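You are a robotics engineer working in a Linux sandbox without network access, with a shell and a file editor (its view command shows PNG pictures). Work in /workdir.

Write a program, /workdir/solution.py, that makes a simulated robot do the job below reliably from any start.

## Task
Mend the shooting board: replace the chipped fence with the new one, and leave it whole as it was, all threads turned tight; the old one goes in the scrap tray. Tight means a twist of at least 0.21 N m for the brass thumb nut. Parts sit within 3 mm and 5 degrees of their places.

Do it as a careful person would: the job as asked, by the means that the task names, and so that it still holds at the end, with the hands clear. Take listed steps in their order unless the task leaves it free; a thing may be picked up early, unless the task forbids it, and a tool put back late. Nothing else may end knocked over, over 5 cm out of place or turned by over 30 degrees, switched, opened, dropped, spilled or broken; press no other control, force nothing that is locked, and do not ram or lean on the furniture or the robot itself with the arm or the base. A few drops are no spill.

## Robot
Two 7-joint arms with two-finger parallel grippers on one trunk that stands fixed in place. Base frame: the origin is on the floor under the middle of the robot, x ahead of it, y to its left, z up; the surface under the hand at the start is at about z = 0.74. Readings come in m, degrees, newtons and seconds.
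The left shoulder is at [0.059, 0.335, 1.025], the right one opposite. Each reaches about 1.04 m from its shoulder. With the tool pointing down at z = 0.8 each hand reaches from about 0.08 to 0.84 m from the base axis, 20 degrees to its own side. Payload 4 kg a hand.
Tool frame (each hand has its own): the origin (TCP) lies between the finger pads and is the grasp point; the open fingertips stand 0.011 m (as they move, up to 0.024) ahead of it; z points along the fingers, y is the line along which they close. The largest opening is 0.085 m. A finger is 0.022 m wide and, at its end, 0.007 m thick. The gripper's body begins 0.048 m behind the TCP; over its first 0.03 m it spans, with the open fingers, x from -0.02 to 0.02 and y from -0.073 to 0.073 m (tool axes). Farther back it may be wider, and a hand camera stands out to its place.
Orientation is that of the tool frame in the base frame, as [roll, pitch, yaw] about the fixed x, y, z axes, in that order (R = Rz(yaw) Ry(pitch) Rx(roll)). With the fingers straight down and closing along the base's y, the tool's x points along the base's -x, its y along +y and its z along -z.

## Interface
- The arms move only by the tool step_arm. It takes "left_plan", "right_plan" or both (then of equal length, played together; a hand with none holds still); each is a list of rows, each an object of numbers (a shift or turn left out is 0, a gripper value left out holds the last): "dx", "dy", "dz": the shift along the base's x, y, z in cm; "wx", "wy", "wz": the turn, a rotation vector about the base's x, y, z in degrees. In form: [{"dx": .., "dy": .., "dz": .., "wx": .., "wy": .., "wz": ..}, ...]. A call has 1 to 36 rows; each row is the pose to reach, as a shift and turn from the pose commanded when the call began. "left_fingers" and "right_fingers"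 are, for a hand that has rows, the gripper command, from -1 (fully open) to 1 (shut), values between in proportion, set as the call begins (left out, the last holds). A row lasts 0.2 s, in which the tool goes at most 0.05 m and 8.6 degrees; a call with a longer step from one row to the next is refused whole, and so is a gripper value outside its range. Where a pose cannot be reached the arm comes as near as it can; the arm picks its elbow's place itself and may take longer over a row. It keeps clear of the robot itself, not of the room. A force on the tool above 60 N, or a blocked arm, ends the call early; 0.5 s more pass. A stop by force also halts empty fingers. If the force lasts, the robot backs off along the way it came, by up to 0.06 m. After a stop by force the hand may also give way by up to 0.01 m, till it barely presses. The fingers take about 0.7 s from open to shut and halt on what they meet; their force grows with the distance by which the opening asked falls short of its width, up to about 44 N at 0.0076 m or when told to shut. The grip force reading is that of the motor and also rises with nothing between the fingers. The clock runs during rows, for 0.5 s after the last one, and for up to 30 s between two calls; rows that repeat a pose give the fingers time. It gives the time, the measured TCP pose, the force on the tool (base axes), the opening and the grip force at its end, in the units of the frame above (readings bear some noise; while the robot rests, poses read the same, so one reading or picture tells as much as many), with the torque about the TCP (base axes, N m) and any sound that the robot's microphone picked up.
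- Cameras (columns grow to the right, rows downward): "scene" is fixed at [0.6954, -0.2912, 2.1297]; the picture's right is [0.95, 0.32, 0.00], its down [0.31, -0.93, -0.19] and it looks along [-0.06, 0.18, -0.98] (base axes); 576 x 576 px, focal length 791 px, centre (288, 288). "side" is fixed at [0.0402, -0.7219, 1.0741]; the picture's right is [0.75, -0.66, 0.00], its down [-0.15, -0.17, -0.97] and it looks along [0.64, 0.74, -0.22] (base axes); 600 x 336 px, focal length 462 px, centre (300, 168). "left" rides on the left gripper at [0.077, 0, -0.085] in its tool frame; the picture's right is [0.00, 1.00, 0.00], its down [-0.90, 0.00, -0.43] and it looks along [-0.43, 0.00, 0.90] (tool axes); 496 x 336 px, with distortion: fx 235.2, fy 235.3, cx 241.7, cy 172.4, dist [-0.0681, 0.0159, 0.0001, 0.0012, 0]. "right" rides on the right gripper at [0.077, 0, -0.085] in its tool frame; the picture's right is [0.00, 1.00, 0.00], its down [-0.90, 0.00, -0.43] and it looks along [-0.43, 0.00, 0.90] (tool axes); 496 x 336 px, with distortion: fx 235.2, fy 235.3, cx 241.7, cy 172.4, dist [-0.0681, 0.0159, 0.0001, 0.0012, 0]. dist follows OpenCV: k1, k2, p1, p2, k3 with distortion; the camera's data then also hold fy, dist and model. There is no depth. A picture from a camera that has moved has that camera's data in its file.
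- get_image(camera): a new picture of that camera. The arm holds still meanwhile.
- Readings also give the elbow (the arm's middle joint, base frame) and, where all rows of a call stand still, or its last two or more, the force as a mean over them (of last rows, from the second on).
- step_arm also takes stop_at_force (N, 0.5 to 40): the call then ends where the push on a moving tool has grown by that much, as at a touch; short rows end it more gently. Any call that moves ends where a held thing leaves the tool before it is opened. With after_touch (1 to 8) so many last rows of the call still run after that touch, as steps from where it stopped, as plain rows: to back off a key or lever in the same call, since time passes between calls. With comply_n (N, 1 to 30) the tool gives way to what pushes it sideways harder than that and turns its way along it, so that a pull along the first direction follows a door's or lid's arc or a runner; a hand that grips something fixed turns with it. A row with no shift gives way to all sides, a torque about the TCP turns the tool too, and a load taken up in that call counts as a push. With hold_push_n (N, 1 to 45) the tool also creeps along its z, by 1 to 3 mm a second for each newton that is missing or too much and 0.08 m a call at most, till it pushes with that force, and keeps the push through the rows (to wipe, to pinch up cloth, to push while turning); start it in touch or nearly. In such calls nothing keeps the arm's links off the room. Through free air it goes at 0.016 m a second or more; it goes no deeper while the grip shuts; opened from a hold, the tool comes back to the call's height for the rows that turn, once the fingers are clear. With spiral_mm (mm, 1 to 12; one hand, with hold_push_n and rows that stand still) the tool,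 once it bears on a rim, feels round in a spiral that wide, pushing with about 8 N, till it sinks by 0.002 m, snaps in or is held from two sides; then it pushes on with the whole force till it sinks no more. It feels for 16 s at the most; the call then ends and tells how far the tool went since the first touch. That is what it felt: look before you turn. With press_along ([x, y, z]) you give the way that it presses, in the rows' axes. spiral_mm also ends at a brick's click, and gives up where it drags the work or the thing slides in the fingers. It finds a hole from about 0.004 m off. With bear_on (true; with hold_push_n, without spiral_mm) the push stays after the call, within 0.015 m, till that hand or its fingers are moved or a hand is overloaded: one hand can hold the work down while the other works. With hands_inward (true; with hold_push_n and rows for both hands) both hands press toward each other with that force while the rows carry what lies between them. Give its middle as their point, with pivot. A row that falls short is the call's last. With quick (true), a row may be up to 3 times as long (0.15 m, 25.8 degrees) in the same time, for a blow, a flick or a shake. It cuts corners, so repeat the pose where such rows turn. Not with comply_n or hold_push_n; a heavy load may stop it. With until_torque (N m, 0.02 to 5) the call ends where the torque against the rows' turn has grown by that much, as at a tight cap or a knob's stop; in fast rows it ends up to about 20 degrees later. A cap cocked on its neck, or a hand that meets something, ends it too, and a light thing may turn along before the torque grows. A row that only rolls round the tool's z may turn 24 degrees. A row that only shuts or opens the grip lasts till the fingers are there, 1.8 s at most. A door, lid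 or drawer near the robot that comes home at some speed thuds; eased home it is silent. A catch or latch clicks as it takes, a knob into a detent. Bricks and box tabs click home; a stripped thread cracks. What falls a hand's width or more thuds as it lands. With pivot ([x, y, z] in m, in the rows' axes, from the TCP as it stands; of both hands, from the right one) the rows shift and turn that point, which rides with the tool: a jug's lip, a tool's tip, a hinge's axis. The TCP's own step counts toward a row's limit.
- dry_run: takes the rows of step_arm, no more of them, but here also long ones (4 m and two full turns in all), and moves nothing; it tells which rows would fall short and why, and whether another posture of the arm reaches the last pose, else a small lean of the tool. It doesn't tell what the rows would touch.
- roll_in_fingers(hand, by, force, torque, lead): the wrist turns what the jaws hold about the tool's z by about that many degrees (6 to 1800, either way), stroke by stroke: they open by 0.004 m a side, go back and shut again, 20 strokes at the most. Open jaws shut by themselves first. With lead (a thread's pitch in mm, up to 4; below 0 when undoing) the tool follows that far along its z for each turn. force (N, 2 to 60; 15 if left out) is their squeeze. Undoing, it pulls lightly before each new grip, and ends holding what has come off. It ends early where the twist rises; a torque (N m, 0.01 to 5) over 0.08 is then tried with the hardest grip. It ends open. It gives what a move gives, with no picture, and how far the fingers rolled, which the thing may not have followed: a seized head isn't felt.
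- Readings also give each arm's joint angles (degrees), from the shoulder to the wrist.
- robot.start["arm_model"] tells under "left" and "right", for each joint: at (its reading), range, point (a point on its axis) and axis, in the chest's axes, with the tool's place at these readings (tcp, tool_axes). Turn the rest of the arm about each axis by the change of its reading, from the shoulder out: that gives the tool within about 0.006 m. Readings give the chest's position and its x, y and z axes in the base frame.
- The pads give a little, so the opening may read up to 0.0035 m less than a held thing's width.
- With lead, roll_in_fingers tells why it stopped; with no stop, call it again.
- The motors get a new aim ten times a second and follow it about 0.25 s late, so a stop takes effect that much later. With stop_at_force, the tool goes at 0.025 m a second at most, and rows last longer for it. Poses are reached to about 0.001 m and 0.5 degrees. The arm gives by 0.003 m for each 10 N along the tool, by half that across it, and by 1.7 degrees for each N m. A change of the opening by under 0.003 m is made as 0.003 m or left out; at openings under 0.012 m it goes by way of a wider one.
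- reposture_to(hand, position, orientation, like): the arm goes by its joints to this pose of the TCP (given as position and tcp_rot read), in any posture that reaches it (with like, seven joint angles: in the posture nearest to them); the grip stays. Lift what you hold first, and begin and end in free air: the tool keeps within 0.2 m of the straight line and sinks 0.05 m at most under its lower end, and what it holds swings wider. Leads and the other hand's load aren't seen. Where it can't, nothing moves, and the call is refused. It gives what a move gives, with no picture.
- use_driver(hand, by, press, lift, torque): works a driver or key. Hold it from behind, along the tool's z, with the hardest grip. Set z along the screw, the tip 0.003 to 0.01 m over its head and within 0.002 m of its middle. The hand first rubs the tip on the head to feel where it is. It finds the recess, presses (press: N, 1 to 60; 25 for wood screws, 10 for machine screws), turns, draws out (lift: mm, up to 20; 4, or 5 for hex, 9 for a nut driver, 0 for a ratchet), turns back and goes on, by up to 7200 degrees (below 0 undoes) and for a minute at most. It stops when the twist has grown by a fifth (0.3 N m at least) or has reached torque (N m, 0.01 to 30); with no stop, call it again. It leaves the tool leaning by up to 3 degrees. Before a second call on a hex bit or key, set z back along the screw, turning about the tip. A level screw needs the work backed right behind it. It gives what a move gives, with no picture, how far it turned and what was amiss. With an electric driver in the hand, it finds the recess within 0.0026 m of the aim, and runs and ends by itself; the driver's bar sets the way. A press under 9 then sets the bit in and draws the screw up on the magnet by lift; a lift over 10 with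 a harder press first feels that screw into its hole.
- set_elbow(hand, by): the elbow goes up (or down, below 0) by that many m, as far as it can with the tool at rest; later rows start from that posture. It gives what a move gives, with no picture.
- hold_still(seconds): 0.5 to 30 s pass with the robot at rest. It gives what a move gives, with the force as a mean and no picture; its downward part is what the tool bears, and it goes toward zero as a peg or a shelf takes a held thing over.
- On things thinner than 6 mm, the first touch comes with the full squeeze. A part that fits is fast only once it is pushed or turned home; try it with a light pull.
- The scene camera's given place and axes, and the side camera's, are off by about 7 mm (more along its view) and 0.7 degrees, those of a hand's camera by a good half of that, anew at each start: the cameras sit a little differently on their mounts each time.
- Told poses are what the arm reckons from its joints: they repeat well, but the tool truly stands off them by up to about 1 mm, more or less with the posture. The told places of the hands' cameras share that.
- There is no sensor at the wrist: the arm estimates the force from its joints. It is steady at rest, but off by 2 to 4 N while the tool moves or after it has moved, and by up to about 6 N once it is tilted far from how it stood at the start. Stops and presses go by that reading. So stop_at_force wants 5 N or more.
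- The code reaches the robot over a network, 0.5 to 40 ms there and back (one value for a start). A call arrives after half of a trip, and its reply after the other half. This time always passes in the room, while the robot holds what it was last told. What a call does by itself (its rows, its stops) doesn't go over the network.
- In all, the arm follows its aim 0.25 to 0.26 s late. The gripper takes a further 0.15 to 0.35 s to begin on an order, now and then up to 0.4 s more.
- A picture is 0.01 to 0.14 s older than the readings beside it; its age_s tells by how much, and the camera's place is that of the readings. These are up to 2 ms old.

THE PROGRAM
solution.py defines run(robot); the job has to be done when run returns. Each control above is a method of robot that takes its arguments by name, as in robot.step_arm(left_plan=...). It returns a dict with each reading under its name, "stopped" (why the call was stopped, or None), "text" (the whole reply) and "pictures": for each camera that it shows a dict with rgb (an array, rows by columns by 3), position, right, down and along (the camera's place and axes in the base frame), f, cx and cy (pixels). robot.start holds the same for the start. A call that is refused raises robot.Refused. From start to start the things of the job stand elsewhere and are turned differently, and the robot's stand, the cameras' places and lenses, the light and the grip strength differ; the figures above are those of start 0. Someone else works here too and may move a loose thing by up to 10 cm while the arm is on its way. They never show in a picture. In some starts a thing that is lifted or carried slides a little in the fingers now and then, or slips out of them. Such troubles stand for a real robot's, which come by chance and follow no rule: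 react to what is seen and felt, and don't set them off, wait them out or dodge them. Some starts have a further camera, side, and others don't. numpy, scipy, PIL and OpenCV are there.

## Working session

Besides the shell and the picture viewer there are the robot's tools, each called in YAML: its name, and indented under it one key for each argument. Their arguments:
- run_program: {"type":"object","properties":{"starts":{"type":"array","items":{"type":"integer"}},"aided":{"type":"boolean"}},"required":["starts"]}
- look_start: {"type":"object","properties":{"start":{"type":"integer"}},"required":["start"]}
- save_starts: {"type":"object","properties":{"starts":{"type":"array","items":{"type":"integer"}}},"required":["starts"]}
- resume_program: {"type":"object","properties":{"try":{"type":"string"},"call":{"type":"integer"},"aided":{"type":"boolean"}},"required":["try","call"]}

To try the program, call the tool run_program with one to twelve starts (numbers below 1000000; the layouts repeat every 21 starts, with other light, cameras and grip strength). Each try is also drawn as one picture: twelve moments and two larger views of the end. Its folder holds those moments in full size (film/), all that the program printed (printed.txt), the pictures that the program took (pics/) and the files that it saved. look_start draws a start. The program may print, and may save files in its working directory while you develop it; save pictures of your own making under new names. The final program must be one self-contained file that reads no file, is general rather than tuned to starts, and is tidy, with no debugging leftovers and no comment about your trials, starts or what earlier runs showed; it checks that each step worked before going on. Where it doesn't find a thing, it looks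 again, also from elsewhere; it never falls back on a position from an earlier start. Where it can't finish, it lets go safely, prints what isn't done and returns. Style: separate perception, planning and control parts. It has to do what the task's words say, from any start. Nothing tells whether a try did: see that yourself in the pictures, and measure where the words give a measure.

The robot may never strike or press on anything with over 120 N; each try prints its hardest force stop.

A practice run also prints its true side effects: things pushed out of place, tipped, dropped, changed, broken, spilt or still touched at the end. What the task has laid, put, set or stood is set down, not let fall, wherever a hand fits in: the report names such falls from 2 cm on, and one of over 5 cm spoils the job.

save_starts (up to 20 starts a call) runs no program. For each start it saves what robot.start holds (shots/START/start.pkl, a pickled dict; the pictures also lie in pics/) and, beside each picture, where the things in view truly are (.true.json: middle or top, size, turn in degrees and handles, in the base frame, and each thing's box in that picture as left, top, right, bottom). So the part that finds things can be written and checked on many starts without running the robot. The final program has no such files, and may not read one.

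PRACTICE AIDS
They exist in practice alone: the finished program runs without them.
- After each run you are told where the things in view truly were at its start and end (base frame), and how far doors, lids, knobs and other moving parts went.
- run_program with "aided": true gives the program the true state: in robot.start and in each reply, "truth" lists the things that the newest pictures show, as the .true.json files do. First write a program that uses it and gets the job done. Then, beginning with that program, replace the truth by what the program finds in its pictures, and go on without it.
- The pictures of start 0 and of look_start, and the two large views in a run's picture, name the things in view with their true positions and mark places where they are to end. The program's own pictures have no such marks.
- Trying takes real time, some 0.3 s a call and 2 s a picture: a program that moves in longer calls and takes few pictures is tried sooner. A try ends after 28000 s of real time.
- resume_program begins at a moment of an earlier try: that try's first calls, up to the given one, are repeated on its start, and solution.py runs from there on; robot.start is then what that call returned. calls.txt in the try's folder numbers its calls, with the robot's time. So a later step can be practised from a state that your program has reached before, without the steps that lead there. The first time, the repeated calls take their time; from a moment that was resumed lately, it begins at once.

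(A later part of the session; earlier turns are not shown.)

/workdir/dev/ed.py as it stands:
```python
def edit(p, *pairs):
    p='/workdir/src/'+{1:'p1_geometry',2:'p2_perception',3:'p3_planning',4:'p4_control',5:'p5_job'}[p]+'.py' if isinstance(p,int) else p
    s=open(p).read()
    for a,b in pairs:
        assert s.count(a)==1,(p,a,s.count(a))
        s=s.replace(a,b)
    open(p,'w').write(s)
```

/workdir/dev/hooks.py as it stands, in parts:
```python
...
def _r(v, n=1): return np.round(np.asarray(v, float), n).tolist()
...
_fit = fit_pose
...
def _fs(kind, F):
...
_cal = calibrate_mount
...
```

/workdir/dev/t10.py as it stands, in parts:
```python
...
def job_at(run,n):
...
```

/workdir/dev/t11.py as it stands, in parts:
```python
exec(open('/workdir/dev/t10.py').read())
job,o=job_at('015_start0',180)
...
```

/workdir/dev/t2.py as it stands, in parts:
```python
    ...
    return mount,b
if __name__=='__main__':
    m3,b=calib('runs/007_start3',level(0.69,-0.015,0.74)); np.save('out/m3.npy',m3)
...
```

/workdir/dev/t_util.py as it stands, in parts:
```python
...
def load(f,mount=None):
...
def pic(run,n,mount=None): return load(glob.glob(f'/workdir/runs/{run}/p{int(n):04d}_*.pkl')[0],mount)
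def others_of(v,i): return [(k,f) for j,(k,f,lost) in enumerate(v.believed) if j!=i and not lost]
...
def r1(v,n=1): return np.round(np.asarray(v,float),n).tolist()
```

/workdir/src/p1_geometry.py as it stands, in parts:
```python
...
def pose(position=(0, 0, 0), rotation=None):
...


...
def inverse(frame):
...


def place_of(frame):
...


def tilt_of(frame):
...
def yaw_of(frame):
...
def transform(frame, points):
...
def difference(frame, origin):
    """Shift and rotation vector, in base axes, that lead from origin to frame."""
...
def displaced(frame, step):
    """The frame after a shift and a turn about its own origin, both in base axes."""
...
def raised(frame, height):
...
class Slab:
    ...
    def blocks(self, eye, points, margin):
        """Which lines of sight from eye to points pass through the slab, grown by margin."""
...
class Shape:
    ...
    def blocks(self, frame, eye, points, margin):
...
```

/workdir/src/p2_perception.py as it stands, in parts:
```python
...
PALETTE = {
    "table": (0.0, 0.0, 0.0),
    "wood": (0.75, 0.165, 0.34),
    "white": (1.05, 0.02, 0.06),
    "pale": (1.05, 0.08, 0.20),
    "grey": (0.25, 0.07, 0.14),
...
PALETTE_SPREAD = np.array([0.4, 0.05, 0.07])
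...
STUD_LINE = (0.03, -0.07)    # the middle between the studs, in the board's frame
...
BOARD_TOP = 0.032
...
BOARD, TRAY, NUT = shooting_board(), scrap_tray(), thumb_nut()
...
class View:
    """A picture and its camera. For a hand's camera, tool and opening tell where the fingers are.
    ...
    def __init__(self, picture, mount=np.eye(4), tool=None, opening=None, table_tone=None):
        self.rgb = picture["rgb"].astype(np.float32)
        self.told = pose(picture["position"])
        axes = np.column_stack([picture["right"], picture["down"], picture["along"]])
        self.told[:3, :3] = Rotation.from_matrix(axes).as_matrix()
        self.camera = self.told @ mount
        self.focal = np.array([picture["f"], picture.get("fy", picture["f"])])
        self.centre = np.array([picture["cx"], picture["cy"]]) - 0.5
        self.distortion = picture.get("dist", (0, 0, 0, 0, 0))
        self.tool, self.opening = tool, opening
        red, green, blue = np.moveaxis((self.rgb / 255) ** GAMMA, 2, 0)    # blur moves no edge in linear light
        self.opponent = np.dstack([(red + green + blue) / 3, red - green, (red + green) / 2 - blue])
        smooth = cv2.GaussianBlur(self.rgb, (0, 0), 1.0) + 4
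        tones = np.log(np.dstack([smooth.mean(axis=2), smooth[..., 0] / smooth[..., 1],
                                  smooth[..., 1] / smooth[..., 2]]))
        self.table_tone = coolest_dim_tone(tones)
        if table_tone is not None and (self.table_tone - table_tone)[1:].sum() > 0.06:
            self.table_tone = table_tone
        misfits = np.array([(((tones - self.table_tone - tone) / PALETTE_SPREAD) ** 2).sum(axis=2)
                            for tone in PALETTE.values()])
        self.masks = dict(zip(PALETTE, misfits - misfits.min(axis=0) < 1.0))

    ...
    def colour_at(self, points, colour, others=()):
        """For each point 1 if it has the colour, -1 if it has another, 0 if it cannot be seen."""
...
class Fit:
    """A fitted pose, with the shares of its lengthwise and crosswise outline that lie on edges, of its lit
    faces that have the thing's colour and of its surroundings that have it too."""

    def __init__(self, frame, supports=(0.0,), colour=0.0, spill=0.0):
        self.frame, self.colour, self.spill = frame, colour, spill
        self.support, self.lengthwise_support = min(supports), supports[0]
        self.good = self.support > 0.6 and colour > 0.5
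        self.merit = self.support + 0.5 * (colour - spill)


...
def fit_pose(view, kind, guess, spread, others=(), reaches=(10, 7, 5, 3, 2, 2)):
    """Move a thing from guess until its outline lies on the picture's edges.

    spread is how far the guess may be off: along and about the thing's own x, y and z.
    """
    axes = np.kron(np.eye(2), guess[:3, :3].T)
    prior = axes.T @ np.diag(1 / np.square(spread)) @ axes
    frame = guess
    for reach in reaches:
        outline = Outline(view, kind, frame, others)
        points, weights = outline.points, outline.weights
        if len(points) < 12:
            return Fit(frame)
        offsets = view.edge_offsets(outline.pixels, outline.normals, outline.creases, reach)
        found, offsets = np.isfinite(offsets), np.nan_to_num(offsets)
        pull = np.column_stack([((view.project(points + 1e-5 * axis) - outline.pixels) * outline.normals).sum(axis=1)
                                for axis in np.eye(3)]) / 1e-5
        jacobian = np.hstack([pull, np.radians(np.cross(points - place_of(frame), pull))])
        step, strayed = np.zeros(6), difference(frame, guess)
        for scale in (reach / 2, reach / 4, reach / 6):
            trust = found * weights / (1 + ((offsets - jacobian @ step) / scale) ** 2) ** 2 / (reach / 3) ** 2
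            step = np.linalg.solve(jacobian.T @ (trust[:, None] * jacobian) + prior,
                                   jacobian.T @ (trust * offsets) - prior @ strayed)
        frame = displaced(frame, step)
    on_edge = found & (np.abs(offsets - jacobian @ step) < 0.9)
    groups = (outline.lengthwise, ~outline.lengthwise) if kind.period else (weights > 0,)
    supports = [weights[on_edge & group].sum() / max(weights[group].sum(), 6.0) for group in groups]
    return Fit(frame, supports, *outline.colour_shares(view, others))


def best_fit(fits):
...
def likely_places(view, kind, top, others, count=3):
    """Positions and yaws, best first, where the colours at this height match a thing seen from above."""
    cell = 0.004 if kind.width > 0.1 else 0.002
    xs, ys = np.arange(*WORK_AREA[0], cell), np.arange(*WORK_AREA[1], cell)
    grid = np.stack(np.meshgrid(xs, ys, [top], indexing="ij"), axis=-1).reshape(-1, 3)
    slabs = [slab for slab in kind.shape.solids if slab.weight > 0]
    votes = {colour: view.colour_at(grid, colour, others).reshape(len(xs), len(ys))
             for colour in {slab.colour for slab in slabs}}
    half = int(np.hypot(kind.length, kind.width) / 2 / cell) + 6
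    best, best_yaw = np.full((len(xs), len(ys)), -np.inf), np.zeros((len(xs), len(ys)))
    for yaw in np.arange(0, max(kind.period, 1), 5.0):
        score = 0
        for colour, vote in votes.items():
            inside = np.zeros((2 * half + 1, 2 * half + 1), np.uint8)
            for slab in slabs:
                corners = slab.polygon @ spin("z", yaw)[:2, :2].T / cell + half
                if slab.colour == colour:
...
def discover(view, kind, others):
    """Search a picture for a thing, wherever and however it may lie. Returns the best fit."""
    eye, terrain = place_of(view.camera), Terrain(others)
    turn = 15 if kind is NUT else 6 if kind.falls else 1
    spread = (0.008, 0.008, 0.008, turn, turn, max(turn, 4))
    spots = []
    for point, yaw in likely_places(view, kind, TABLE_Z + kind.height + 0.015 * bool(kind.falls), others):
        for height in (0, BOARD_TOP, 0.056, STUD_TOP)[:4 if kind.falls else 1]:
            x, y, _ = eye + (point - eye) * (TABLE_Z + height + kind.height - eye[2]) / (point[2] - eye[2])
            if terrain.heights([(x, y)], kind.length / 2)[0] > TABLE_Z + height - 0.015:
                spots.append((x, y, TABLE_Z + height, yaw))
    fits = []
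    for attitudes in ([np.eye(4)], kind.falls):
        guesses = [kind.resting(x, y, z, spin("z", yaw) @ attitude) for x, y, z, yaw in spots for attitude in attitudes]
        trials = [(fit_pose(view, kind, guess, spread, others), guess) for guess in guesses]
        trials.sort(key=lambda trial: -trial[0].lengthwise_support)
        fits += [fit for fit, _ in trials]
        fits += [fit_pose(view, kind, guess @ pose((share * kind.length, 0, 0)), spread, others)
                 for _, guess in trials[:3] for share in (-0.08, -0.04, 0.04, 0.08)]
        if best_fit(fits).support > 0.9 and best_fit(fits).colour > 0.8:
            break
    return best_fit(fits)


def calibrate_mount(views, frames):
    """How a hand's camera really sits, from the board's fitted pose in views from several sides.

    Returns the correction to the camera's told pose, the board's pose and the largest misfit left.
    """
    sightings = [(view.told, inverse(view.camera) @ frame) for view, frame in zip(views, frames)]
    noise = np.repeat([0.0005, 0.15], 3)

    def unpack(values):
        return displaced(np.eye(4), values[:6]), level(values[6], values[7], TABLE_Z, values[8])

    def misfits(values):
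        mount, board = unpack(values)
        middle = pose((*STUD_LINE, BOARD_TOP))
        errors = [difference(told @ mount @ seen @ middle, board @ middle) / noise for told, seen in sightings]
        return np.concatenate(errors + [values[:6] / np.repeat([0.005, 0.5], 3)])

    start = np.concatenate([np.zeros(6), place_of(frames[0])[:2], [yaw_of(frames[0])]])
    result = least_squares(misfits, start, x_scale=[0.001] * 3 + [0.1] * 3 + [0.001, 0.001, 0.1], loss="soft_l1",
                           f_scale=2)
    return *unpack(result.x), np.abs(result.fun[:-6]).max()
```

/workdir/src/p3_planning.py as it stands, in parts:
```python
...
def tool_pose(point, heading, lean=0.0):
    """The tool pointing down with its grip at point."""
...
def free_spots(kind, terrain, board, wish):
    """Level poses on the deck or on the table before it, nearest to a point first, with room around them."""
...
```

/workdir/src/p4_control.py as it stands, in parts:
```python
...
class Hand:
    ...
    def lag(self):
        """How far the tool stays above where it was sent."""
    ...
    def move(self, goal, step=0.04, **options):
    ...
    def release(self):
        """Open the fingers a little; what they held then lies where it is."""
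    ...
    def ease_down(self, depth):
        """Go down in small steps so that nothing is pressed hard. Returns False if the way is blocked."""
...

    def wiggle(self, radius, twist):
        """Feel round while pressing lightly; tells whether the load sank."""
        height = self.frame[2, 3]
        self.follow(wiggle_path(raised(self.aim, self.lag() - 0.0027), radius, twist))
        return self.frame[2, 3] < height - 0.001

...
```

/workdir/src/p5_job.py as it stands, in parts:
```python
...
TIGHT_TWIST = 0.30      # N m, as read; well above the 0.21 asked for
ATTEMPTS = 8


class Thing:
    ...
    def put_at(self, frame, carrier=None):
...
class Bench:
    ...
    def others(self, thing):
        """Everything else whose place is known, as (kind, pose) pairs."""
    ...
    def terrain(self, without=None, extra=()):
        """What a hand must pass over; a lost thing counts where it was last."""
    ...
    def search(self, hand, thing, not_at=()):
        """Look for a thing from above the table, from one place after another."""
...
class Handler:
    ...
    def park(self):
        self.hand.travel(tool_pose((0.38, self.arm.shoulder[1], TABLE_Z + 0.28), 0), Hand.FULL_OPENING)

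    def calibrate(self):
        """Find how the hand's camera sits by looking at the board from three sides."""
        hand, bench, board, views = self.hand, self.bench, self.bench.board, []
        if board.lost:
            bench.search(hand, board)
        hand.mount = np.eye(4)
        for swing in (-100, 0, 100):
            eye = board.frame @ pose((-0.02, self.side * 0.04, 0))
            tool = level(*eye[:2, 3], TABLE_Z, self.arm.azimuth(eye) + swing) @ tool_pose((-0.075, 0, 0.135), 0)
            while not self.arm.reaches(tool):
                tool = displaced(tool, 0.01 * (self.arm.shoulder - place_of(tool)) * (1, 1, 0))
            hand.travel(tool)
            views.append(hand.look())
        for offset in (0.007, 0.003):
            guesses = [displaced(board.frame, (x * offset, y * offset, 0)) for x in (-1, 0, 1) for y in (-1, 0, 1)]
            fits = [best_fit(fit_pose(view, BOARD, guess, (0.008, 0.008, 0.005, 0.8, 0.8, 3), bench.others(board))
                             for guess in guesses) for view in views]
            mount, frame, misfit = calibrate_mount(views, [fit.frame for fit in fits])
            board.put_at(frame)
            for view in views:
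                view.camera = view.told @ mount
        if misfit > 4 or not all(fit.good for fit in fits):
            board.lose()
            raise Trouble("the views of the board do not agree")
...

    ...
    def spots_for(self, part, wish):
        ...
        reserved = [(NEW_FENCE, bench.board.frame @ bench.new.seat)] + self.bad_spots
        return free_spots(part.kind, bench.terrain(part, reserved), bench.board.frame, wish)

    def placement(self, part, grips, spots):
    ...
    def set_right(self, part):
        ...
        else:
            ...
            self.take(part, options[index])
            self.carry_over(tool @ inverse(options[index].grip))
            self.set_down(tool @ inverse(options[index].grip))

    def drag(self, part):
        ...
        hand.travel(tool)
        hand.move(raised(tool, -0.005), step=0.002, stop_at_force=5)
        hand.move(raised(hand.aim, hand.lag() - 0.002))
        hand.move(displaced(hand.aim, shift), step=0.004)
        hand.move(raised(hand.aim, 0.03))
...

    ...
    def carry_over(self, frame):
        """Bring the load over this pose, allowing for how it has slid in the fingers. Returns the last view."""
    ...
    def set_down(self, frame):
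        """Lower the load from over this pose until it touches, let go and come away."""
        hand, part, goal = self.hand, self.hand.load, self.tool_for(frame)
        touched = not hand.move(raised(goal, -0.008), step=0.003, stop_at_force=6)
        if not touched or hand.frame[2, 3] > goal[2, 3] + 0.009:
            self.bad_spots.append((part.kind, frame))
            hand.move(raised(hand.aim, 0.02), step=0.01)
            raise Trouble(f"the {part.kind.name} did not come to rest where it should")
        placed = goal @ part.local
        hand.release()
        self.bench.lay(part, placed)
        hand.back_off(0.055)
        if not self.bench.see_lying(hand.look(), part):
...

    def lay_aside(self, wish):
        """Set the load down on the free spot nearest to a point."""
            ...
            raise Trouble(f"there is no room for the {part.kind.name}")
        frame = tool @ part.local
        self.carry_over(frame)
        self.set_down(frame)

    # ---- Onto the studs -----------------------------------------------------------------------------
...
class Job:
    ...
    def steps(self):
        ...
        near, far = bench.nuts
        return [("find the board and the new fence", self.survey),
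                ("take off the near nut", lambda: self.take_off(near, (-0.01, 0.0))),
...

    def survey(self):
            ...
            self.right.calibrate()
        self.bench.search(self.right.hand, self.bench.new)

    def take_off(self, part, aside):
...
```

View /workdir/out/a.png

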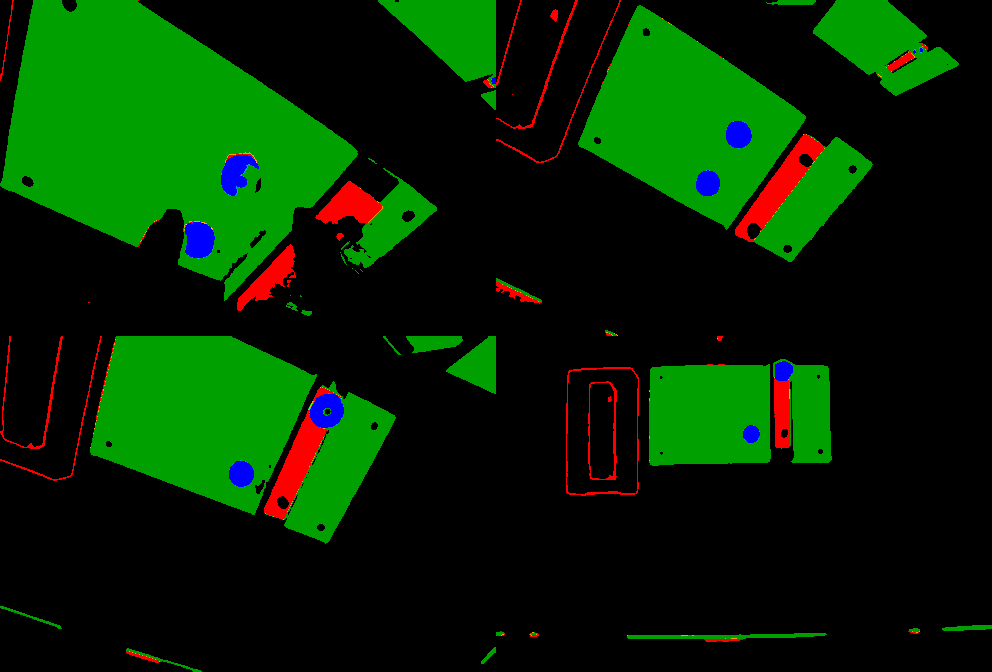

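```bash
cd /workdir && for s in 6 16 20 9 14 1 10 17 18 19; do echo $s; grep "mount" runs/020_start$s/log.txt | head -6 | awk 'NR%2==0'; done; python3 - <<'E'
exec(open('dev/t10.py').read())
for run in ('020_start6','020_start16','020_start20'):
    ns=[int(os.path.basename(f)[1:5]) for f in sorted(glob.glob(f'/workdir/runs/{run}/p0*_left.pkl'))[:7]]
    for n in ns:
        job,o=job_at(run,n); h=job.left.hand
        v=View(o['pictures']['left'],np.eye(4),h.frame,h.opening)
        b=job.bench
        gs=[displaced(b.board.frame,(x*.005,y*.005,0)) for x in (-1,0,1) for y in (-1,0,1)]
        F=best_fit(_fit(v,BOARD,g,(0.008, 0.008, 0.005, 0.8, 0.8, 3),b.others(b.board)) for g in gs)
        print(run,n,_fs(BOARD,F),round(F.lengthwise_support,2),v.table_tone.round(2))
E
```

```text
6
       mount [-1.42, 1.33, -0.7, 0.06, -0.41, -0.17] [689.8, -64.0, 740.0] 0.06 misfit 0.6
       mount [-2.75, 3.6, -4.98, 0.04, 0.17, 0.13] [689.5, -63.9, 740.0] -0.33 misfit 4.1
       mount [-2.5, 3.37, -5.17, -0.03, 0.13, 0.02] [689.5, -63.9, 740.0] -0.23 misfit 4.8
16
       mount [-0.25, 3.37, -3.02, 0.05, 0.08, 0.04] [689.1, -113.0, 740.0] -0.07 misfit 1.1
       mount [-4.05, -2.58, -1.79, 0.26, -0.44, -0.2] [691.6, -114.9, 740.0] 0.18 misfit 0.8
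       mount [-5.32, -3.08, -2.59, 0.22, 0.06, -0.88] [692.6, -114.8, 740.0] 0.97 misfit 1.3
20
       mount [0.25, -0.73, -4.97, -0.25, 0.13, 0.06] [691.6, -65.8, 740.0] 0.14 misfit 1.1
       mount [0.7, 1.09, -12.36, -0.24, 0.2, -0.09] [689.9, -66.6, 740.0] 0.21 misfit 7.0
       mount [-1.4, 1.97, -11.57, -0.14, 0.63, -0.13] [689.3, -65.6, 740.0] 0.28 misfit 7.6
9
       mount [0.73, 5.25, 1.26, 0.12, 0.04, 0.03] [688.3, -65.4, 740.0] -0.03 misfit 1.4
       mount [-2.9, 2.77, 4.19, 0.21, 0.08, 0.05] [689.1, -62.8, 740.0] -0.47 misfit 3.8
 471 888s r turn<tighten<fit_nut n28 p[668.5,-137.2,837.5] h-59 e[0.6,0.4,0.4,-0.1,-0.3,0.0] F[0.5,0.1,1.2] Tz-0.28 o28.8/44 q[-2,67,-60,55,54,80,-103]  stopped in row 26 (right hand): the torque grew by the amount asked; the commanded pose is now the measured on
14
       mount [4.99, -2.35, -2.44, 0.1, 0.36, 0.16] [689.6, -63.3, 740.0] 0.42 misfit 1.4
       mount [0.81, -0.91, -11.94, 0.23, -0.34, 0.19] [690.1, -65.6, 740.0] -0.58 misfit 2.5
1
       mount [-3.9, 1.37, 5.4, -0.27, 0.11, 0.05] [640.8, -63.8, 740.0] 0.47 misfit 1.4
       mount [-3.27, -1.23, -6.96, -0.33, -0.05, -0.02] [640.1, -65.7, 740.0] -0.55 misfit 1.0
 436 881s r turn<tighten<fit_nut n28 p[620.1,-134.5,836.7] h-54 e[0.0,-0.4,-0.3,-0.0,0.2,0.0] F[-1.1,-0.7,0.6] Tz-0.01 o28.9/42 q[-2,59,-50,68,44,71,-100]  stopped in row 25 (right hand): the torque grew by the amount asked; the commanded pose is now the measured on
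10
       mount [-1.58, 2.56, -3.36, 0.31, -0.34, -0.13] [641.6, 84.4, 740.0] -0.26 misfit 0.9
       mount [2.13, -0.05, 1.84, 0.24, 0.13, 0.06] [640.2, 84.4, 740.0] -0.04 misfit 1.1
 695 1116s r turn<tighten<fit_nut n28 p[620.2,14.8,836.0] h-39 e[-0.2,-0.9,-0.4,-0.1,-0.1,0.1] F[0.0,0.0,1.6] Tz-0.19 o28.8/36 q[13,71,-66,48,61,85,-95]  stopped in row 26 (right hand): the torque grew by the amount asked; the commanded pose is now the measured on
17
       mount [2.29, 2.24, 1.75, -0.34, 0.08, 0.03] [638.1, -65.3, 740.0] 0.26 misfit 1.2
       mount [0.47, -2.25, 2.43, -0.22, -0.03, -0.03] [639.0, -64.5, 740.0] -0.03 misfit 0.8
 400 804s r turn<tighten<fit_nut n28 p[618.8,-135.8,836.9] h-59 e[0.2,0.7,0.0,0.1,-0.2,-0.0] F[-1.2,1.5,-0.3] Tz-0.17 o28.8/31 q[-4,61,-56,69,49,73,-108]  stopped in row 27 (right hand): the torque grew by the amount asked; the commanded pose is now the measured on
18
       mount [0.09, 0.29, -10.32, -0.21, 0.01, 0.01] [589.0, -16.4, 740.0] 0.43 misfit 1.7
       mount [-0.26, 1.88, 7.19, 0.56, -0.07, -0.02] [589.2, -15.1, 740.0] -0.08 misfit 2.0
 391 793s r turn<tighten<fit_nut n28 p[568.3,-86.3,836.3] h-56 e[0.1,-0.8,-0.6,0.2,0.2,-0.1] F[-2.7,1.8,1.0] Tz-0.18 o28.8/39 q[-2,61,-62,76,54,73,-117]  stopped in row 27 (right hand): the torque grew by the amount asked; the commanded pose is now the measured on
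19
       mount [2.52, -1.89, 5.7, -0.33, -0.19, -0.09] [590.5, 36.4, 740.0] 0.13 misfit 0.9
       mount [0.92, -0.17, 7.19, -0.17, 0.3, 0.14] [590.6, 35.0, 740.0] 0.04 misfit 1.1
020_start6 191 shooting board s0.88 c0.88/0.00 m[688.2,-63.2,749.3] y-0.6 t1 0.98 [ 3.96 -0.03 -0.15]
020_start6 193 shooting board s0.91 c0.94/0.00 m[689.6,-66.5,749.2] y-0.2 t0 0.98 [ 4.15 -0.04 -0.16]
020_start6 195 shooting board s0.91 c0.94/0.00 m[691.2,-62.4,751.2] y-0.1 t0 0.92 [ 4.23 -0.03 -0.15]
020_start6 198 shooting board s0.88 c0.84/0.00 m[694.1,-67.0,749.5] y0.0 t0 0.94 [ 4.18 -0.03 -0.14]
020_start6 200 shooting board s0.89 c0.88/0.00 m[687.9,-63.2,749.1] y-0.6 t1 0.98 [ 3.96 -0.03 -0.15]
020_start6 202 shooting board s0.89 c0.94/0.00 m[689.8,-66.5,749.1] y-0.2 t0 0.97 [ 4.08 -0.04 -0.16]
020_start6 204 shooting board s0.95 c0.94/0.00 m[691.5,-67.6,748.2] y-0.1 t1 0.95 [ 4.19 -0.03 -0.15]
020_start16 170 shooting board s0.84 c0.91/0.00 m[690.1,-107.7,754.5] y0.2 t1 0.98 [ 3.9  -0.01 -0.1 ]
020_start16 172 shooting board s0.89 c0.94/0.00 m[685.0,-117.5,755.6] y0.1 t0 0.95 [ 4.03 -0.02 -0.12]
020_start16 174 shooting board s0.96 c0.94/0.00 m[695.3,-121.8,756.7] y0.2 t1 0.96 [ 4.09 -0.02 -0.11]
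020_start16 177 shooting board s0.83 c0.84/0.00 m[686.5,-123.3,754.2] y-0.0 t1 0.95 [ 3.98 -0.01 -0.09]
020_start16 179 shooting board s0.80 c0.93/0.00 m[689.9,-107.7,754.5] y0.1 t0 0.98 [ 3.79 -0.01 -0.1 ]
020_start16 181 shooting board s0.94 c0.94/0.00 m[685.1,-117.6,755.3] y0.1 t0 0.95 [ 4.02 -0.02 -0.11]
020_start16 183 shooting board s0.52 c0.94/0.00 m[694.5,-127.6,753.1] y0.1 t1 0.52 [ 4.06 -0.02 -0.11]
020_start20 180 shooting board s0.97 c0.99/0.00 m[692.7,-64.5,744.6] y0.1 t0 0.98 [ 3.78 -0.04 -0.15]
020_start20 182 shooting board s0.96 c1.00/0.00 m[688.6,-64.0,744.5] y0.0 t0 0.96 [ 4.03 -0.04 -0.15]
020_start20 184 shooting board s0.96 c0.97/0.00 m[687.3,-69.6,743.3] y0.0 t1 1.0 [ 4.1  -0.04 -0.14]
020_start20 187 shooting board s0.85 c0.83/0.00 m[693.8,-63.6,744.1] y0.2 t0 0.94 [ 4.1  -0.03 -0.13]
020_start20 189 shooting board s0.97 c0.99/0.00 m[691.1,-64.1,745.0] y-0.4 t1 0.99 [ 3.71 -0.04 -0.15]
020_start20 191 shooting board s0.98 c1.00/0.00 m[688.7,-63.8,744.8] y0.1 t0 0.98 [ 4.05 -0.04 -0.15]
020_start20 193 shooting board s0.95 c0.98/0.00 m[687.1,-68.5,743.8] y0.1 t1 0.95 [ 4.11 -0.04 -0.14]
```

```bash
cd /workdir && cat > dev/t20.py <<'E'
exec(open('/workdir/dev/t10.py').read())
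def cal(run,hand,k=0,verbose=True):
    ns=[int(os.path.basename(f)[1:5]) for f in sorted(glob.glob(f'/workdir/runs/{run}/p0*_{hand}.pkl'))]
    ns=ns[k:k+3]
    views=[]
    for n in ns:
        job,o=job_at(run,n); h=getattr(job,hand).hand
        views.append(View(o['pictures'][hand],np.eye(4),h.frame,h.opening))
    bench=job.bench; board=bench.board
    for offset in (0.007, 0.003):
        guesses = [displaced(board.frame, (x * offset, y * offset, 0)) for x in (-1, 0, 1) for y in (-1, 0, 1)]
        fits = [best_fit(_fit(view, BOARD, guess, (0.008, 0.008, 0.005, 0.8, 0.8, 3), bench.others(board))
                         for guess in guesses) for view in views]
        for F in fits: print('   ',_fs(BOARD,F), _r(Rotation.from_matrix(F.frame[:3,:3]).as_rotvec(degrees=True),2))
        mount, frame, misfit = _cal(views, [fit.frame for fit in fits])
        print(run,ns,_r(difference(mount,np.eye(4))*_MM,2),_r(place_of(frame)*1e3),round(misfit,1))
        board.put_at(frame)
        for view in views: view.camera = view.told @ mount
if __name__=='__main__':
    for r in (20,6,16): cal(f'020_start{r}','left')
E
python3 dev/t20.py
```

```text
    shooting board s0.97 c0.99/0.00 m[692.7,-64.5,744.6] y0.1 t0 [-0.27, -0.11, 0.09]
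    shooting board s0.96 c1.00/0.00 m[688.6,-64.0,744.6] y0.0 t0 [0.09, -0.42, 0.04]
    shooting board s0.96 c0.97/0.00 m[687.3,-69.6,743.3] y0.0 t1 [0.18, -0.92, 0.0]
020_start20 [180, 182, 184] [0.75, 1.18, -12.25, -0.24, 0.18, -0.06] [689.9, -66.6, 740.0] 6.4
    shooting board s0.98 c0.99/0.00 m[689.6,-66.1,755.9] y0.2 t0 [-0.02, -0.2, 0.21]
    shooting board s0.96 c1.00/0.00 m[690.8,-66.6,756.0] y0.2 t0 [0.08, -0.16, 0.17]
    shooting board s0.87 c0.99/0.00 m[689.8,-67.1,755.1] y0.1 t1 [-0.08, -1.04, 0.14]
020_start20 [180, 182, 184] [0.7, 1.09, -12.36, -0.24, 0.2, -0.09] [689.9, -66.6, 740.0] 7.0
    shooting board s0.88 c0.88/0.00 m[688.2,-63.2,749.3] y-0.6 t1 [-0.62, -0.67, -0.64]
    shooting board s0.91 c0.94/0.00 m[689.6,-66.6,749.3] y-0.2 t0 [0.03, -0.18, -0.19]
    shooting board s0.91 c0.94/0.00 m[691.2,-62.3,751.3] y-0.1 t0 [-0.0, 0.4, -0.13]
020_start6 [191, 193, 195] [-2.99, 4.16, -4.35, 0.1, 0.15, 0.43] [689.2, -63.7, 740.0] 3.2
    shooting board s0.89 c0.88/0.00 m[690.1,-63.3,754.4] y-1.0 t1 [-0.54, -0.49, -1.02]
    shooting board s0.91 c0.94/0.00 m[688.9,-64.3,754.8] y-0.5 t0 [-0.28, -0.07, -0.51]
    shooting board s0.91 c0.95/0.00 m[688.8,-64.9,756.5] y-0.5 t0 [-0.02, -0.37, -0.46]
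020_start6 [191, 193, 195] [-2.75, 3.6, -4.98, 0.04, 0.17, 0.13] [689.5, -63.9, 740.0] 4.1
    shooting board s0.84 c0.91/0.00 m[690.1,-107.7,754.5] y0.2 t1 [0.53, 0.04, 0.2]
    shooting board s0.89 c0.94/0.00 m[685.0,-117.5,755.6] y0.1 t0 [-0.18, 0.35, 0.12]
    shooting board s0.96 c0.94/0.00 m[695.3,-121.8,756.7] y0.2 t1 [-0.45, -0.34, 0.21]
020_start16 [170, 172, 174] [-4.4, -2.76, -1.85, 0.27, -0.32, -0.36] [691.8, -114.9, 740.0] 0.9
    shooting board s0.84 c0.90/0.00 m[691.7,-114.8,755.7] y0.4 t0 [0.06, -0.04, 0.41]
    shooting board s0.89 c0.94/0.00 m[692.2,-114.8,756.2] y0.3 t0 [-0.01, -0.11, 0.32]
    shooting board s0.25 c0.95/0.00 m[691.7,-114.4,756.0] y0.4 t0 [-0.05, -0.1, 0.39]
020_start16 [170, 172, 174] [-4.05, -2.58, -1.79, 0.26, -0.44, -0.2] [691.6, -114.9, 740.0] 0.8
```

```bash
cd /workdir && python3 - <<'E'
exec(open('/workdir/dev/ed.py').read())
edit(2,
("""        misfits = np.array([(((tones - self.table_tone - tone) / PALETTE_SPREAD) ** 2).sum(axis=2)
                            for tone in PALETTE.values()])
""","""        errors = np.array([(tones - self.table_tone - tone) / PALETTE_SPREAD for tone in PALETTE.values()])
        glare = smooth.max(axis=2) > 245    # which only ever takes colour away
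        errors[:, glare] = np.maximum(errors[:, glare], 0) * (0, 1, 1)
        misfits = (errors ** 2).sum(axis=3)
"""),
('''    """A fitted pose, with the shares of its lengthwise and crosswise outline that lie on edges, of its lit
    faces that have the thing's colour and of its surroundings that have it too."""

    def __init__(self, frame, supports=(0.0,), colour=0.0, spill=0.0):
        self.frame, self.colour, self.spill = frame, colour, spill
        self.support, self.lengthwise_support = min(supports), supports[0]
        self.good = self.support > 0.6 and colour > 0.5
''','''    """A fitted pose and its covariance, with the shares of its lengthwise and crosswise outline that lie on
    edges, of its lit faces that have the thing's colour and of its surroundings that have it too."""

    def __init__(self, frame, covariance=np.eye(6), supports=(0.0,), colour=0.0, spill=0.0):
        self.frame, self.covariance, self.colour, self.spill = frame, covariance, colour, spill
        self.support, self.lengthwise_support = min(supports), supports[0]
        self.good = self.support > (0.6 if colour > 0.5 else 0.8)
'''),
("""            step = np.linalg.solve(jacobian.T @ (trust[:, None] * jacobian) + prior,
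                                   jacobian.T @ (trust * offsets) - prior @ strayed)
""","""            covariance = np.linalg.inv(jacobian.T @ (trust[:, None] * jacobian) + prior)
            step = covariance @ (jacobian.T @ (trust * offsets) - prior @ strayed)
"""),
("return Fit(frame, supports, *outline","return Fit(frame, covariance, supports, *outline"),
("""    votes = {colour: view.colour_at(grid, colour, others).reshape(len(xs), len(ys))
             for colour in {slab.colour for slab in slabs}}
""","""    eye, votes = place_of(view.camera), {}
    for colour in {slab.colour for slab in slabs}:
        vote = view.colour_at(grid, colour)
        for other, frame in others:
            if colour in other.shape.colours and other is not BOARD:
                vote[vote > 0] *= ~other.shape.blocks(frame, eye, eye + 2 * (grid[vote > 0] - eye), 0.002)
        votes[colour] = vote.reshape(len(xs), len(ys))
"""),
("""        if best_fit(fits).support > 0.9 and best_fit(fits).colour > 0.8:
            break
    return best_fit(fits)
""","""        if best_fit(fits).support > 0.9 and best_fit(fits).colour > 0.8:
            break
    return best_fit(fit for fit in fits if fit.colour > 0.5)
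"""),
('''def calibrate_mount(views, frames):''','''def calibrate_mount(views, fits):'''),
("""    sightings = [(view.told, inverse(view.camera) @ frame) for view, frame in zip(views, frames)]
    noise = np.repeat([0.0005, 0.15], 3)
""","""    noise = np.diag(np.repeat([0.0005, 0.1], 3) ** 2)
    sightings = [(view.told, inverse(view.camera) @ fit.frame, np.linalg.cholesky(9 * fit.covariance + noise))
                 for view, fit in zip(views, fits)]
"""),
("""        middle = pose((*STUD_LINE, BOARD_TOP))
        errors = [difference(told @ mount @ seen @ middle, board @ middle) / noise for told, seen in sightings]
""","""        errors = [np.linalg.solve(spread, difference(told @ mount @ seen, board)) for told, seen, spread in sightings]
"""),
("""    start = np.concatenate([np.zeros(6), place_of(frames[0])[:2], [yaw_of(frames[0])]])
""","""    first = best_fit(fits).frame
    start = np.concatenate([np.zeros(6), first[:2, 3], [yaw_of(first)]])
"""))
edit(5,("calibrate_mount(views, [fit.frame for fit in fits])","calibrate_mount(views, fits)"),
("if misfit > 4 or not all(fit.good for fit in fits):","if misfit > 4 or sum(fit.good for fit in fits) < 2:"))
E
cat > dev/t20.py <<'E'
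exec(open('/workdir/dev/t10.py').read())
from multiprocessing import Pool
def cal(a):
    run,hand=a
    ns=[int(os.path.basename(f)[1:5]) for f in sorted(glob.glob(f'/workdir/runs/{run}/p0*_{hand}.pkl'))]
    ns=ns[1:4] if hand=='right' else ns[:3]
    if len(ns)<3: return ''
    views=[]
    for n in ns:
        job,o=job_at(run,n); h=getattr(job,hand).hand
        views.append(View(o['pictures'][hand],np.eye(4),h.frame,h.opening))
    bench=job.bench; board=bench.board
    tr=[t for t in o['truth'] if t['name']=='shooting board'][0]
    for offset in (0.007, 0.003):
        guesses = [displaced(board.frame, (x * offset, y * offset, 0)) for x in (-1, 0, 1) for y in (-1, 0, 1)]
        fits = [best_fit(_fit(view, BOARD, guess, (0.008, 0.008, 0.005, 0.8, 0.8, 3), bench.others(board))
                         for guess in guesses) for view in views]
        mount, frame, misfit = _cal(views, fits)
        board.put_at(frame)
        for view in views: view.camera = view.told @ mount
    return f"{run} {hand} {_r(difference(mount,np.eye(4))*_MM,2)} err {_r((place_of(frame)-tr['centre'])[:2]*1e3)} yaw {yaw_of(frame):.2f} misfit {misfit:.1f} s {[round(f.support,2) for f in fits]} sd {_r(np.sqrt(np.diag(fits[2].covariance))*_MM,2)}"
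if __name__=='__main__':
    runs=[os.path.basename(r) for r in sorted(glob.glob('/workdir/runs/020_*'))]
    for l in Pool(8).map(cal,[(r,h) for h in ('right','left') for r in runs]): print(l)
E
nproc; python3 dev/t20.py
```

```text
2
020_start1 right [-3.32, 1.41, 5.79, -0.26, 0.01, 0.01] err [0.9, 1.5] yaw 0.47 misfit 0.3 s [np.float64(0.98), np.float64(0.96), np.float64(0.96)] sd [0.22, 0.2, 0.29, 0.17, 0.19, 0.1]
020_start10 right [-1.75, 2.53, -3.4, 0.29, -0.32, -0.13] err [1.6, -0.8] yaw -0.24 misfit 0.5 s [np.float64(1.0), np.float64(0.94), np.float64(0.97)] sd [0.18, 0.21, 0.31, 0.16, 0.2, 0.1]
020_start12 right [1.26, 3.33, -1.54, -0.29, -0.07, -0.03] err [0.1, 1.6] yaw 0.09 misfit 0.3 s [np.float64(1.0), np.float64(0.95), np.float64(0.96)] sd [0.18, 0.21, 0.28, 0.16, 0.19, 0.09]
020_start14 right [4.75, -2.07, -2.54, 0.14, 0.4, 0.18] err [-0.4, 1.4] yaw 0.42 misfit 0.4 s [np.float64(1.0), np.float64(0.96), np.float64(0.95)] sd [0.13, 0.24, 0.26, 0.13, 0.17, 0.08]
020_start15 right [-7.53, 3.33, 2.77, 0.44, -0.12, -0.05] err [-1.1, -0.7] yaw 0.21 misfit 0.3 s [np.float64(0.99), np.float64(0.97), np.float64(0.99)] sd [0.22, 0.2, 0.32, 0.17, 0.22, 0.11]
020_start16 right [-0.39, 3.21, -2.98, 0.02, 0.09, 0.04] err [-0.9, 2.1] yaw -0.08 misfit 0.4 s [np.float64(1.0), np.float64(0.96), np.float64(0.95)] sd [0.17, 0.22, 0.29, 0.16, 0.2, 0.09]
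020_start17 right [2.67, 2.36, 2.05, -0.33, 0.01, 0.0] err [-1.9, -0.1] yaw 0.26 misfit 0.2 s [np.float64(1.0), np.float64(0.95), np.float64(0.94)] sd [0.23, 0.21, 0.3, 0.17, 0.2, 0.11]
020_start18 right [0.64, 0.51, -9.91, -0.19, -0.08, -0.04] err [-0.9, -1.4] yaw 0.45 misfit 0.4 s [np.float64(1.0), np.float64(0.97), np.float64(0.98)] sd [0.17, 0.22, 0.3, 0.16, 0.2, 0.09]
020_start19 right [1.97, -1.81, 5.75, -0.29, -0.09, -0.04] err [0.6, 1.5] yaw 0.10 misfit 0.5 s [np.float64(1.0), np.float64(0.95), np.float64(0.96)] sd [0.19, 0.22, 0.28, 0.15, 0.18, 0.09]
020_start20 right [0.14, -0.42, -4.94, -0.19, 0.15, 0.07] err [1.6, -1.0] yaw 0.14 misfit 0.2 s [np.float64(1.0), np.float64(0.98), np.float64(0.95)] sd [0.16, 0.22, 0.28, 0.15, 0.19, 0.09]
020_start6 right [-1.92, 1.28, -0.74, 0.05, -0.32, -0.14] err [-0.2, 1.0] yaw 0.05 misfit 0.3 s [np.float64(0.98), np.float64(0.96), np.float64(0.97)] sd [0.18, 0.21, 0.29, 0.15, 0.19, 0.09]
020_start9 right [1.06, 5.14, 1.62, 0.08, -0.01, 0.0] err [-1.6, -0.2] yaw -0.03 misfit 0.4 s [np.float64(1.0), np.float64(0.95), np.float64(0.97)] sd [0.18, 0.2, 0.28, 0.16, 0.19, 0.09]
020_start1 left [-2.84, -0.85, -6.73, -0.27, -0.11, -0.05] err [0.1, -0.6] yaw -0.52 misfit 0.3 s [np.float64(0.99), np.float64(0.96), np.float64(1.0)] sd [0.08, 0.61, 0.28, 0.13, 0.2, 0.06]
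020_start10 left [2.23, -0.21, 1.89, 0.2, 0.11, 0.05] err [0.3, -0.7] yaw -0.04 misfit 0.3 s [np.float64(0.97), np.float64(0.96), np.float64(1.0)] sd [0.1, 0.7, 0.27, 0.14, 0.21, 0.07]
020_start12 left [3.25, 1.34, 0.01, 0.11, -0.22, -0.05] err [0.5, -0.7] yaw -0.08 misfit 0.8 s [np.float64(0.99), np.float64(0.97), np.float64(0.2)] sd [0.2, 2.13, 0.77, 0.16, 0.4, 0.12]
020_start14 left [1.67, -1.7, -12.06, 0.1, -0.44, -0.11] err [0.5, -1.3] yaw -0.30 misfit 0.8 s [np.float64(0.83), np.float64(0.88), np.float64(0.9)] sd [0.14, 1.01, 0.62, 0.13, 0.33, 0.06]

020_start16 left [-4.11, -2.48, -1.56, 0.24, -0.43, -0.17] err [1.5, 0.3] yaw 0.14 misfit 0.2 s [np.float64(0.84), np.float64(0.89), np.float64(0.25)] sd [0.17, 1.61, 0.53, 0.21, 0.31, 0.11]
020_start17 left [0.6, -2.11, 2.59, -0.2, -0.06, -0.03] err [0.0, 0.5] yaw -0.04 misfit 0.2 s [np.float64(0.82), np.float64(0.88), np.float64(0.93)] sd [0.08, 0.58, 0.26, 0.12, 0.18, 0.06]
020_start18 left [0.03, 1.32, 7.2, 0.43, -0.15, -0.07] err [0.4, 0.6] yaw -0.03 misfit 0.6 s [np.float64(0.99), np.float64(1.0), np.float64(1.0)] sd [0.09, 0.73, 0.29, 0.13, 0.21, 0.07]
020_start19 left [1.27, -0.36, 7.29, -0.19, 0.22, 0.1] err [0.7, -0.0] yaw 0.06 misfit 0.4 s [np.float64(0.98), np.float64(0.99), np.float64(1.0)] sd [0.09, 0.66, 0.26, 0.12, 0.2, 0.07]
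020_start20 left [1.33, 1.97, -11.54, -0.18, 0.02, 0.06] err [-0.2, -1.0] yaw 0.01 misfit 0.9 s [np.float64(0.98), np.float64(0.96), np.float64(0.87)] sd [0.1, 0.89, 0.4, 0.13, 0.24, 0.07]
020_start6 left [-1.14, 2.86, -5.06, -0.07, -0.1, 0.03] err [-0.2, -0.1] yaw -0.24 misfit 1.0 s [np.float64(0.91), np.float64(0.91), np.float64(0.91)] sd [0.26, 2.07, 1.23, 0.13, 0.66, 0.07]
020_start9 left [-1.49, 1.92, 4.26, 0.07, -0.21, 0.0] err [-0.6, 1.1] yaw -0.43 misfit 1.2 s [np.float64(0.94), np.float64(0.9), np.float64(0.92)] sd [0.15, 0.98, 0.62, 0.12, 0.31, 0.06]
```

```bash
cd /workdir && python3 - <<'E'
exec(open('/workdir/dev/ed.py').read())
edit(4,('''    def wiggle(self''','''    def touch_down(self, floor):
        """Go down, to the pose floor at most, until the hand is borne up; tells whether it is.

        The force reading alone can stop the hand in mid-air, so the touch is proved by small steps.
        """
        self.move(floor, step=0.003, stop_at_force=6)
        return not self.ease_down(self.aim[2, 3] - floor[2, 3] + 0.003)

    def wiggle(self'''))
edit(5,("if misfit > 4 or sum","if misfit > 2.5 or sum"),
("""        hand.move(raised(tool, -0.005), step=0.002, stop_at_force=5)
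        hand.move(raised(hand.aim, hand.lag() - 0.002))
""","""        hand.touch_down(raised(tool, -0.004))
        hand.move(raised(hand.aim, hand.lag() - 0.002))
"""),
("""        touched = not hand.move(raised(goal, -0.008), step=0.003, stop_at_force=6)
        if not touched or hand.frame[2, 3] > goal[2, 3] + 0.009:
""","""        if not hand.touch_down(raised(goal, -0.008)) or hand.frame[2, 3] > goal[2, 3] + 0.009:
"""),
("""        placed = goal @ part.local
        hand.release()
""","""        placed = goal @ part.local
        hand.move(raised(hand.aim, hand.lag() - 0.0005))
        hand.release()
"""),
("""        return free_spots(part.kind, bench.terrain(part, reserved), bench.board.frame, wish)
""","""        other_hand = (PARKING_X, -self.arm.shoulder[1])
        return (spot for spot in free_spots(part.kind, bench.terrain(part, reserved), bench.board.frame, wish)
                if np.linalg.norm(spot[:2, 3] - other_hand) > 0.27)
"""),
("tool_pose((0.38, self.arm.shoulder[1]","tool_pose((PARKING_X, self.arm.shoulder[1]"),
("ATTEMPTS = 8\n","PARKING_X = 0.38        # an idle hand waits this far ahead, in line with its shoulder\nATTEMPTS = 8\n"),
("""            self.carry_over(tool @ inverse(options[index].grip))
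            self.set_down(tool @ inverse(options[index].grip))
""","""            self.put(tool @ inverse(options[index].grip))
"""),
("""        frame = tool @ part.local
        self.carry_over(frame)
        self.set_down(frame)
""","""        self.put(tool @ part.local)
"""),
('''    def lay_aside(self, wish):''','''    def put(self, frame):
        """Bring the load to this pose and leave it there. A place that the hand does not get to is not tried again."""
        try:
            self.carry_over(frame)
        except FellShort:
            self.bad_spots.append((self.hand.load.kind, frame))
            raise
        self.set_down(frame)

    def lay_aside(self, wish):'''),
("""        self.bench.search(self.right.hand, self.bench.new)
""","""        for thing in (self.bench.tray, self.bench.new):
            if thing.lost:
                self.bench.search(self.right.hand, thing)
"""),
("find the board and the new fence","find the board, the scrap tray and the new fence"))
E
cat > dev/t21.py <<'E'
exec(open('/workdir/dev/t_util.py').read())
for r,n,i in (('020_start19',263,6),('020_start19',265,6),('020_start19',267,6),('020_start19',269,6),('020_start19',271,6),('020_start14',447,5),('020_start14',449,5),('020_start14',451,5),('020_start14',453,5)):
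    v=pic(r,n); oth=others_of(v,i); t=time.time()
    F=discover(v,NUT,oth)
    print(r,n,None if F.frame is None else (r1(transform(F.frame,NUT.middle)*1e3,0),round(tilt_of(F.frame))),r1([F.support,F.colour,F.spill],2),round(time.time()-t,1))
E
python3 dev/t21.py; cat dev/t12.py
```

```text
020_start19 263 ([652.0, 36.0, 785.0], 0) [0.99, 1.0, 0.0] 0.3
020_start19 265 ([651.0, 36.0, 783.0], 2) [1.0, 1.0, 0.0] 0.4
020_start19 267 ([651.0, 37.0, 784.0], 2) [1.0, 1.0, 0.0] 0.5
020_start19 269 ([650.0, 36.0, 786.0], 1) [0.99, 1.0, 0.0] 0.3
020_start19 271 ([650.0, 36.0, 785.0], 1) [1.0, 1.0, 0.0] 0.3
020_start14 447 ([677.0, -83.0, 782.0], 4) [1.0, 1.0, 0.0] 0.2
020_start14 449 ([678.0, -83.0, 782.0], 2) [1.0, 1.0, 0.0] 0.3
020_start14 451 ([676.0, -83.0, 784.0], 1) [0.99, 1.0, 0.0] 0.3
020_start14 453 ([679.0, -84.0, 784.0], 1) [0.99, 1.0, 0.0] 0.3
exec(open('dev/t_util.py').read())
import collections
names=sys.argv[1].split(',')
files=[f for r in sys.argv[2:] for f in sorted(glob.glob(f'runs/{r}/p0*.pkl'))]
step=max(1,len(files)//int(os.environ.get('N',60)))
stat=collections.Counter()
for f in files[::step]:
    try: v=load(f)
    except Exception as e: 
        d=pickle.load(open(f,'rb')); pickle.dump(d[:2],open('/tmp/x.pkl','wb')); v=load('/tmp/x.pkl')
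    tr=[t for t in v.truth if 'centre' in t and t['name'] in KINDS]
    if any(t['tilt']>2 for t in tr): continue
    T=things(v.truth)
    if v.tool is not None and v.opening<0.04 and v.opening>0.02 and any(np.linalg.norm(fr[:3,3]-transform(v.tool,(0,0,.02)))<0.03 for k,fr in T): continue
    for i,(k,fr) in enumerate(T):
        if not any(n in k.name for n in names): continue
        oth=[t for j,t in enumerate(T) if j!=i]
        if k.falls and fr[2,3]>0.775: continue
        if k is OLD_FENCE and any(kk is BAR and ff[2,3]>0.79 for kk,ff in T): continue
        if k is NEW_FENCE and any(kk is BAR and ff[2,3]>0.79 and abs(ff[1,3]-fr[1,3])<.01 for kk,ff in T): continue
        if v.sees(transform(fr,k.shape.points),oth).mean()<0.85: continue
        t=time.time(); F=discover(v,k,oth); dt=time.time()-t
        R=fit_pose(v,k,fr,(.005,.005,.004,.6,.6,2),oth)
        dist=np.linalg.norm(place_of(v.camera)-fr[:3,3])
        if F.frame is None: err=999;tl=0
        else: err=np.linalg.norm((transform(F.frame,k.middle)-transform(R.frame,k.middle))[:2])*1e3; tl=tilt_of(F.frame)
        ok=F.support>0.68 and F.colour>0.65 and F.spill<0.5 and err<(3 if dist<0.25 else 8)
        stat[k.name,ok]+=1
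        if not ok or F.support<R.support-0.1: print(f[5:],k.name,f'd{dist:.2f} s{F.support:.2f} c{F.colour:.2f}/{F.spill:.2f} err{err:.1f} t{tl:.0f} | ref s{R.support:.2f} c{R.colour:.2f}/{R.spill:.2f} {dt:.1f}s',flush=True)
print(stat)
```

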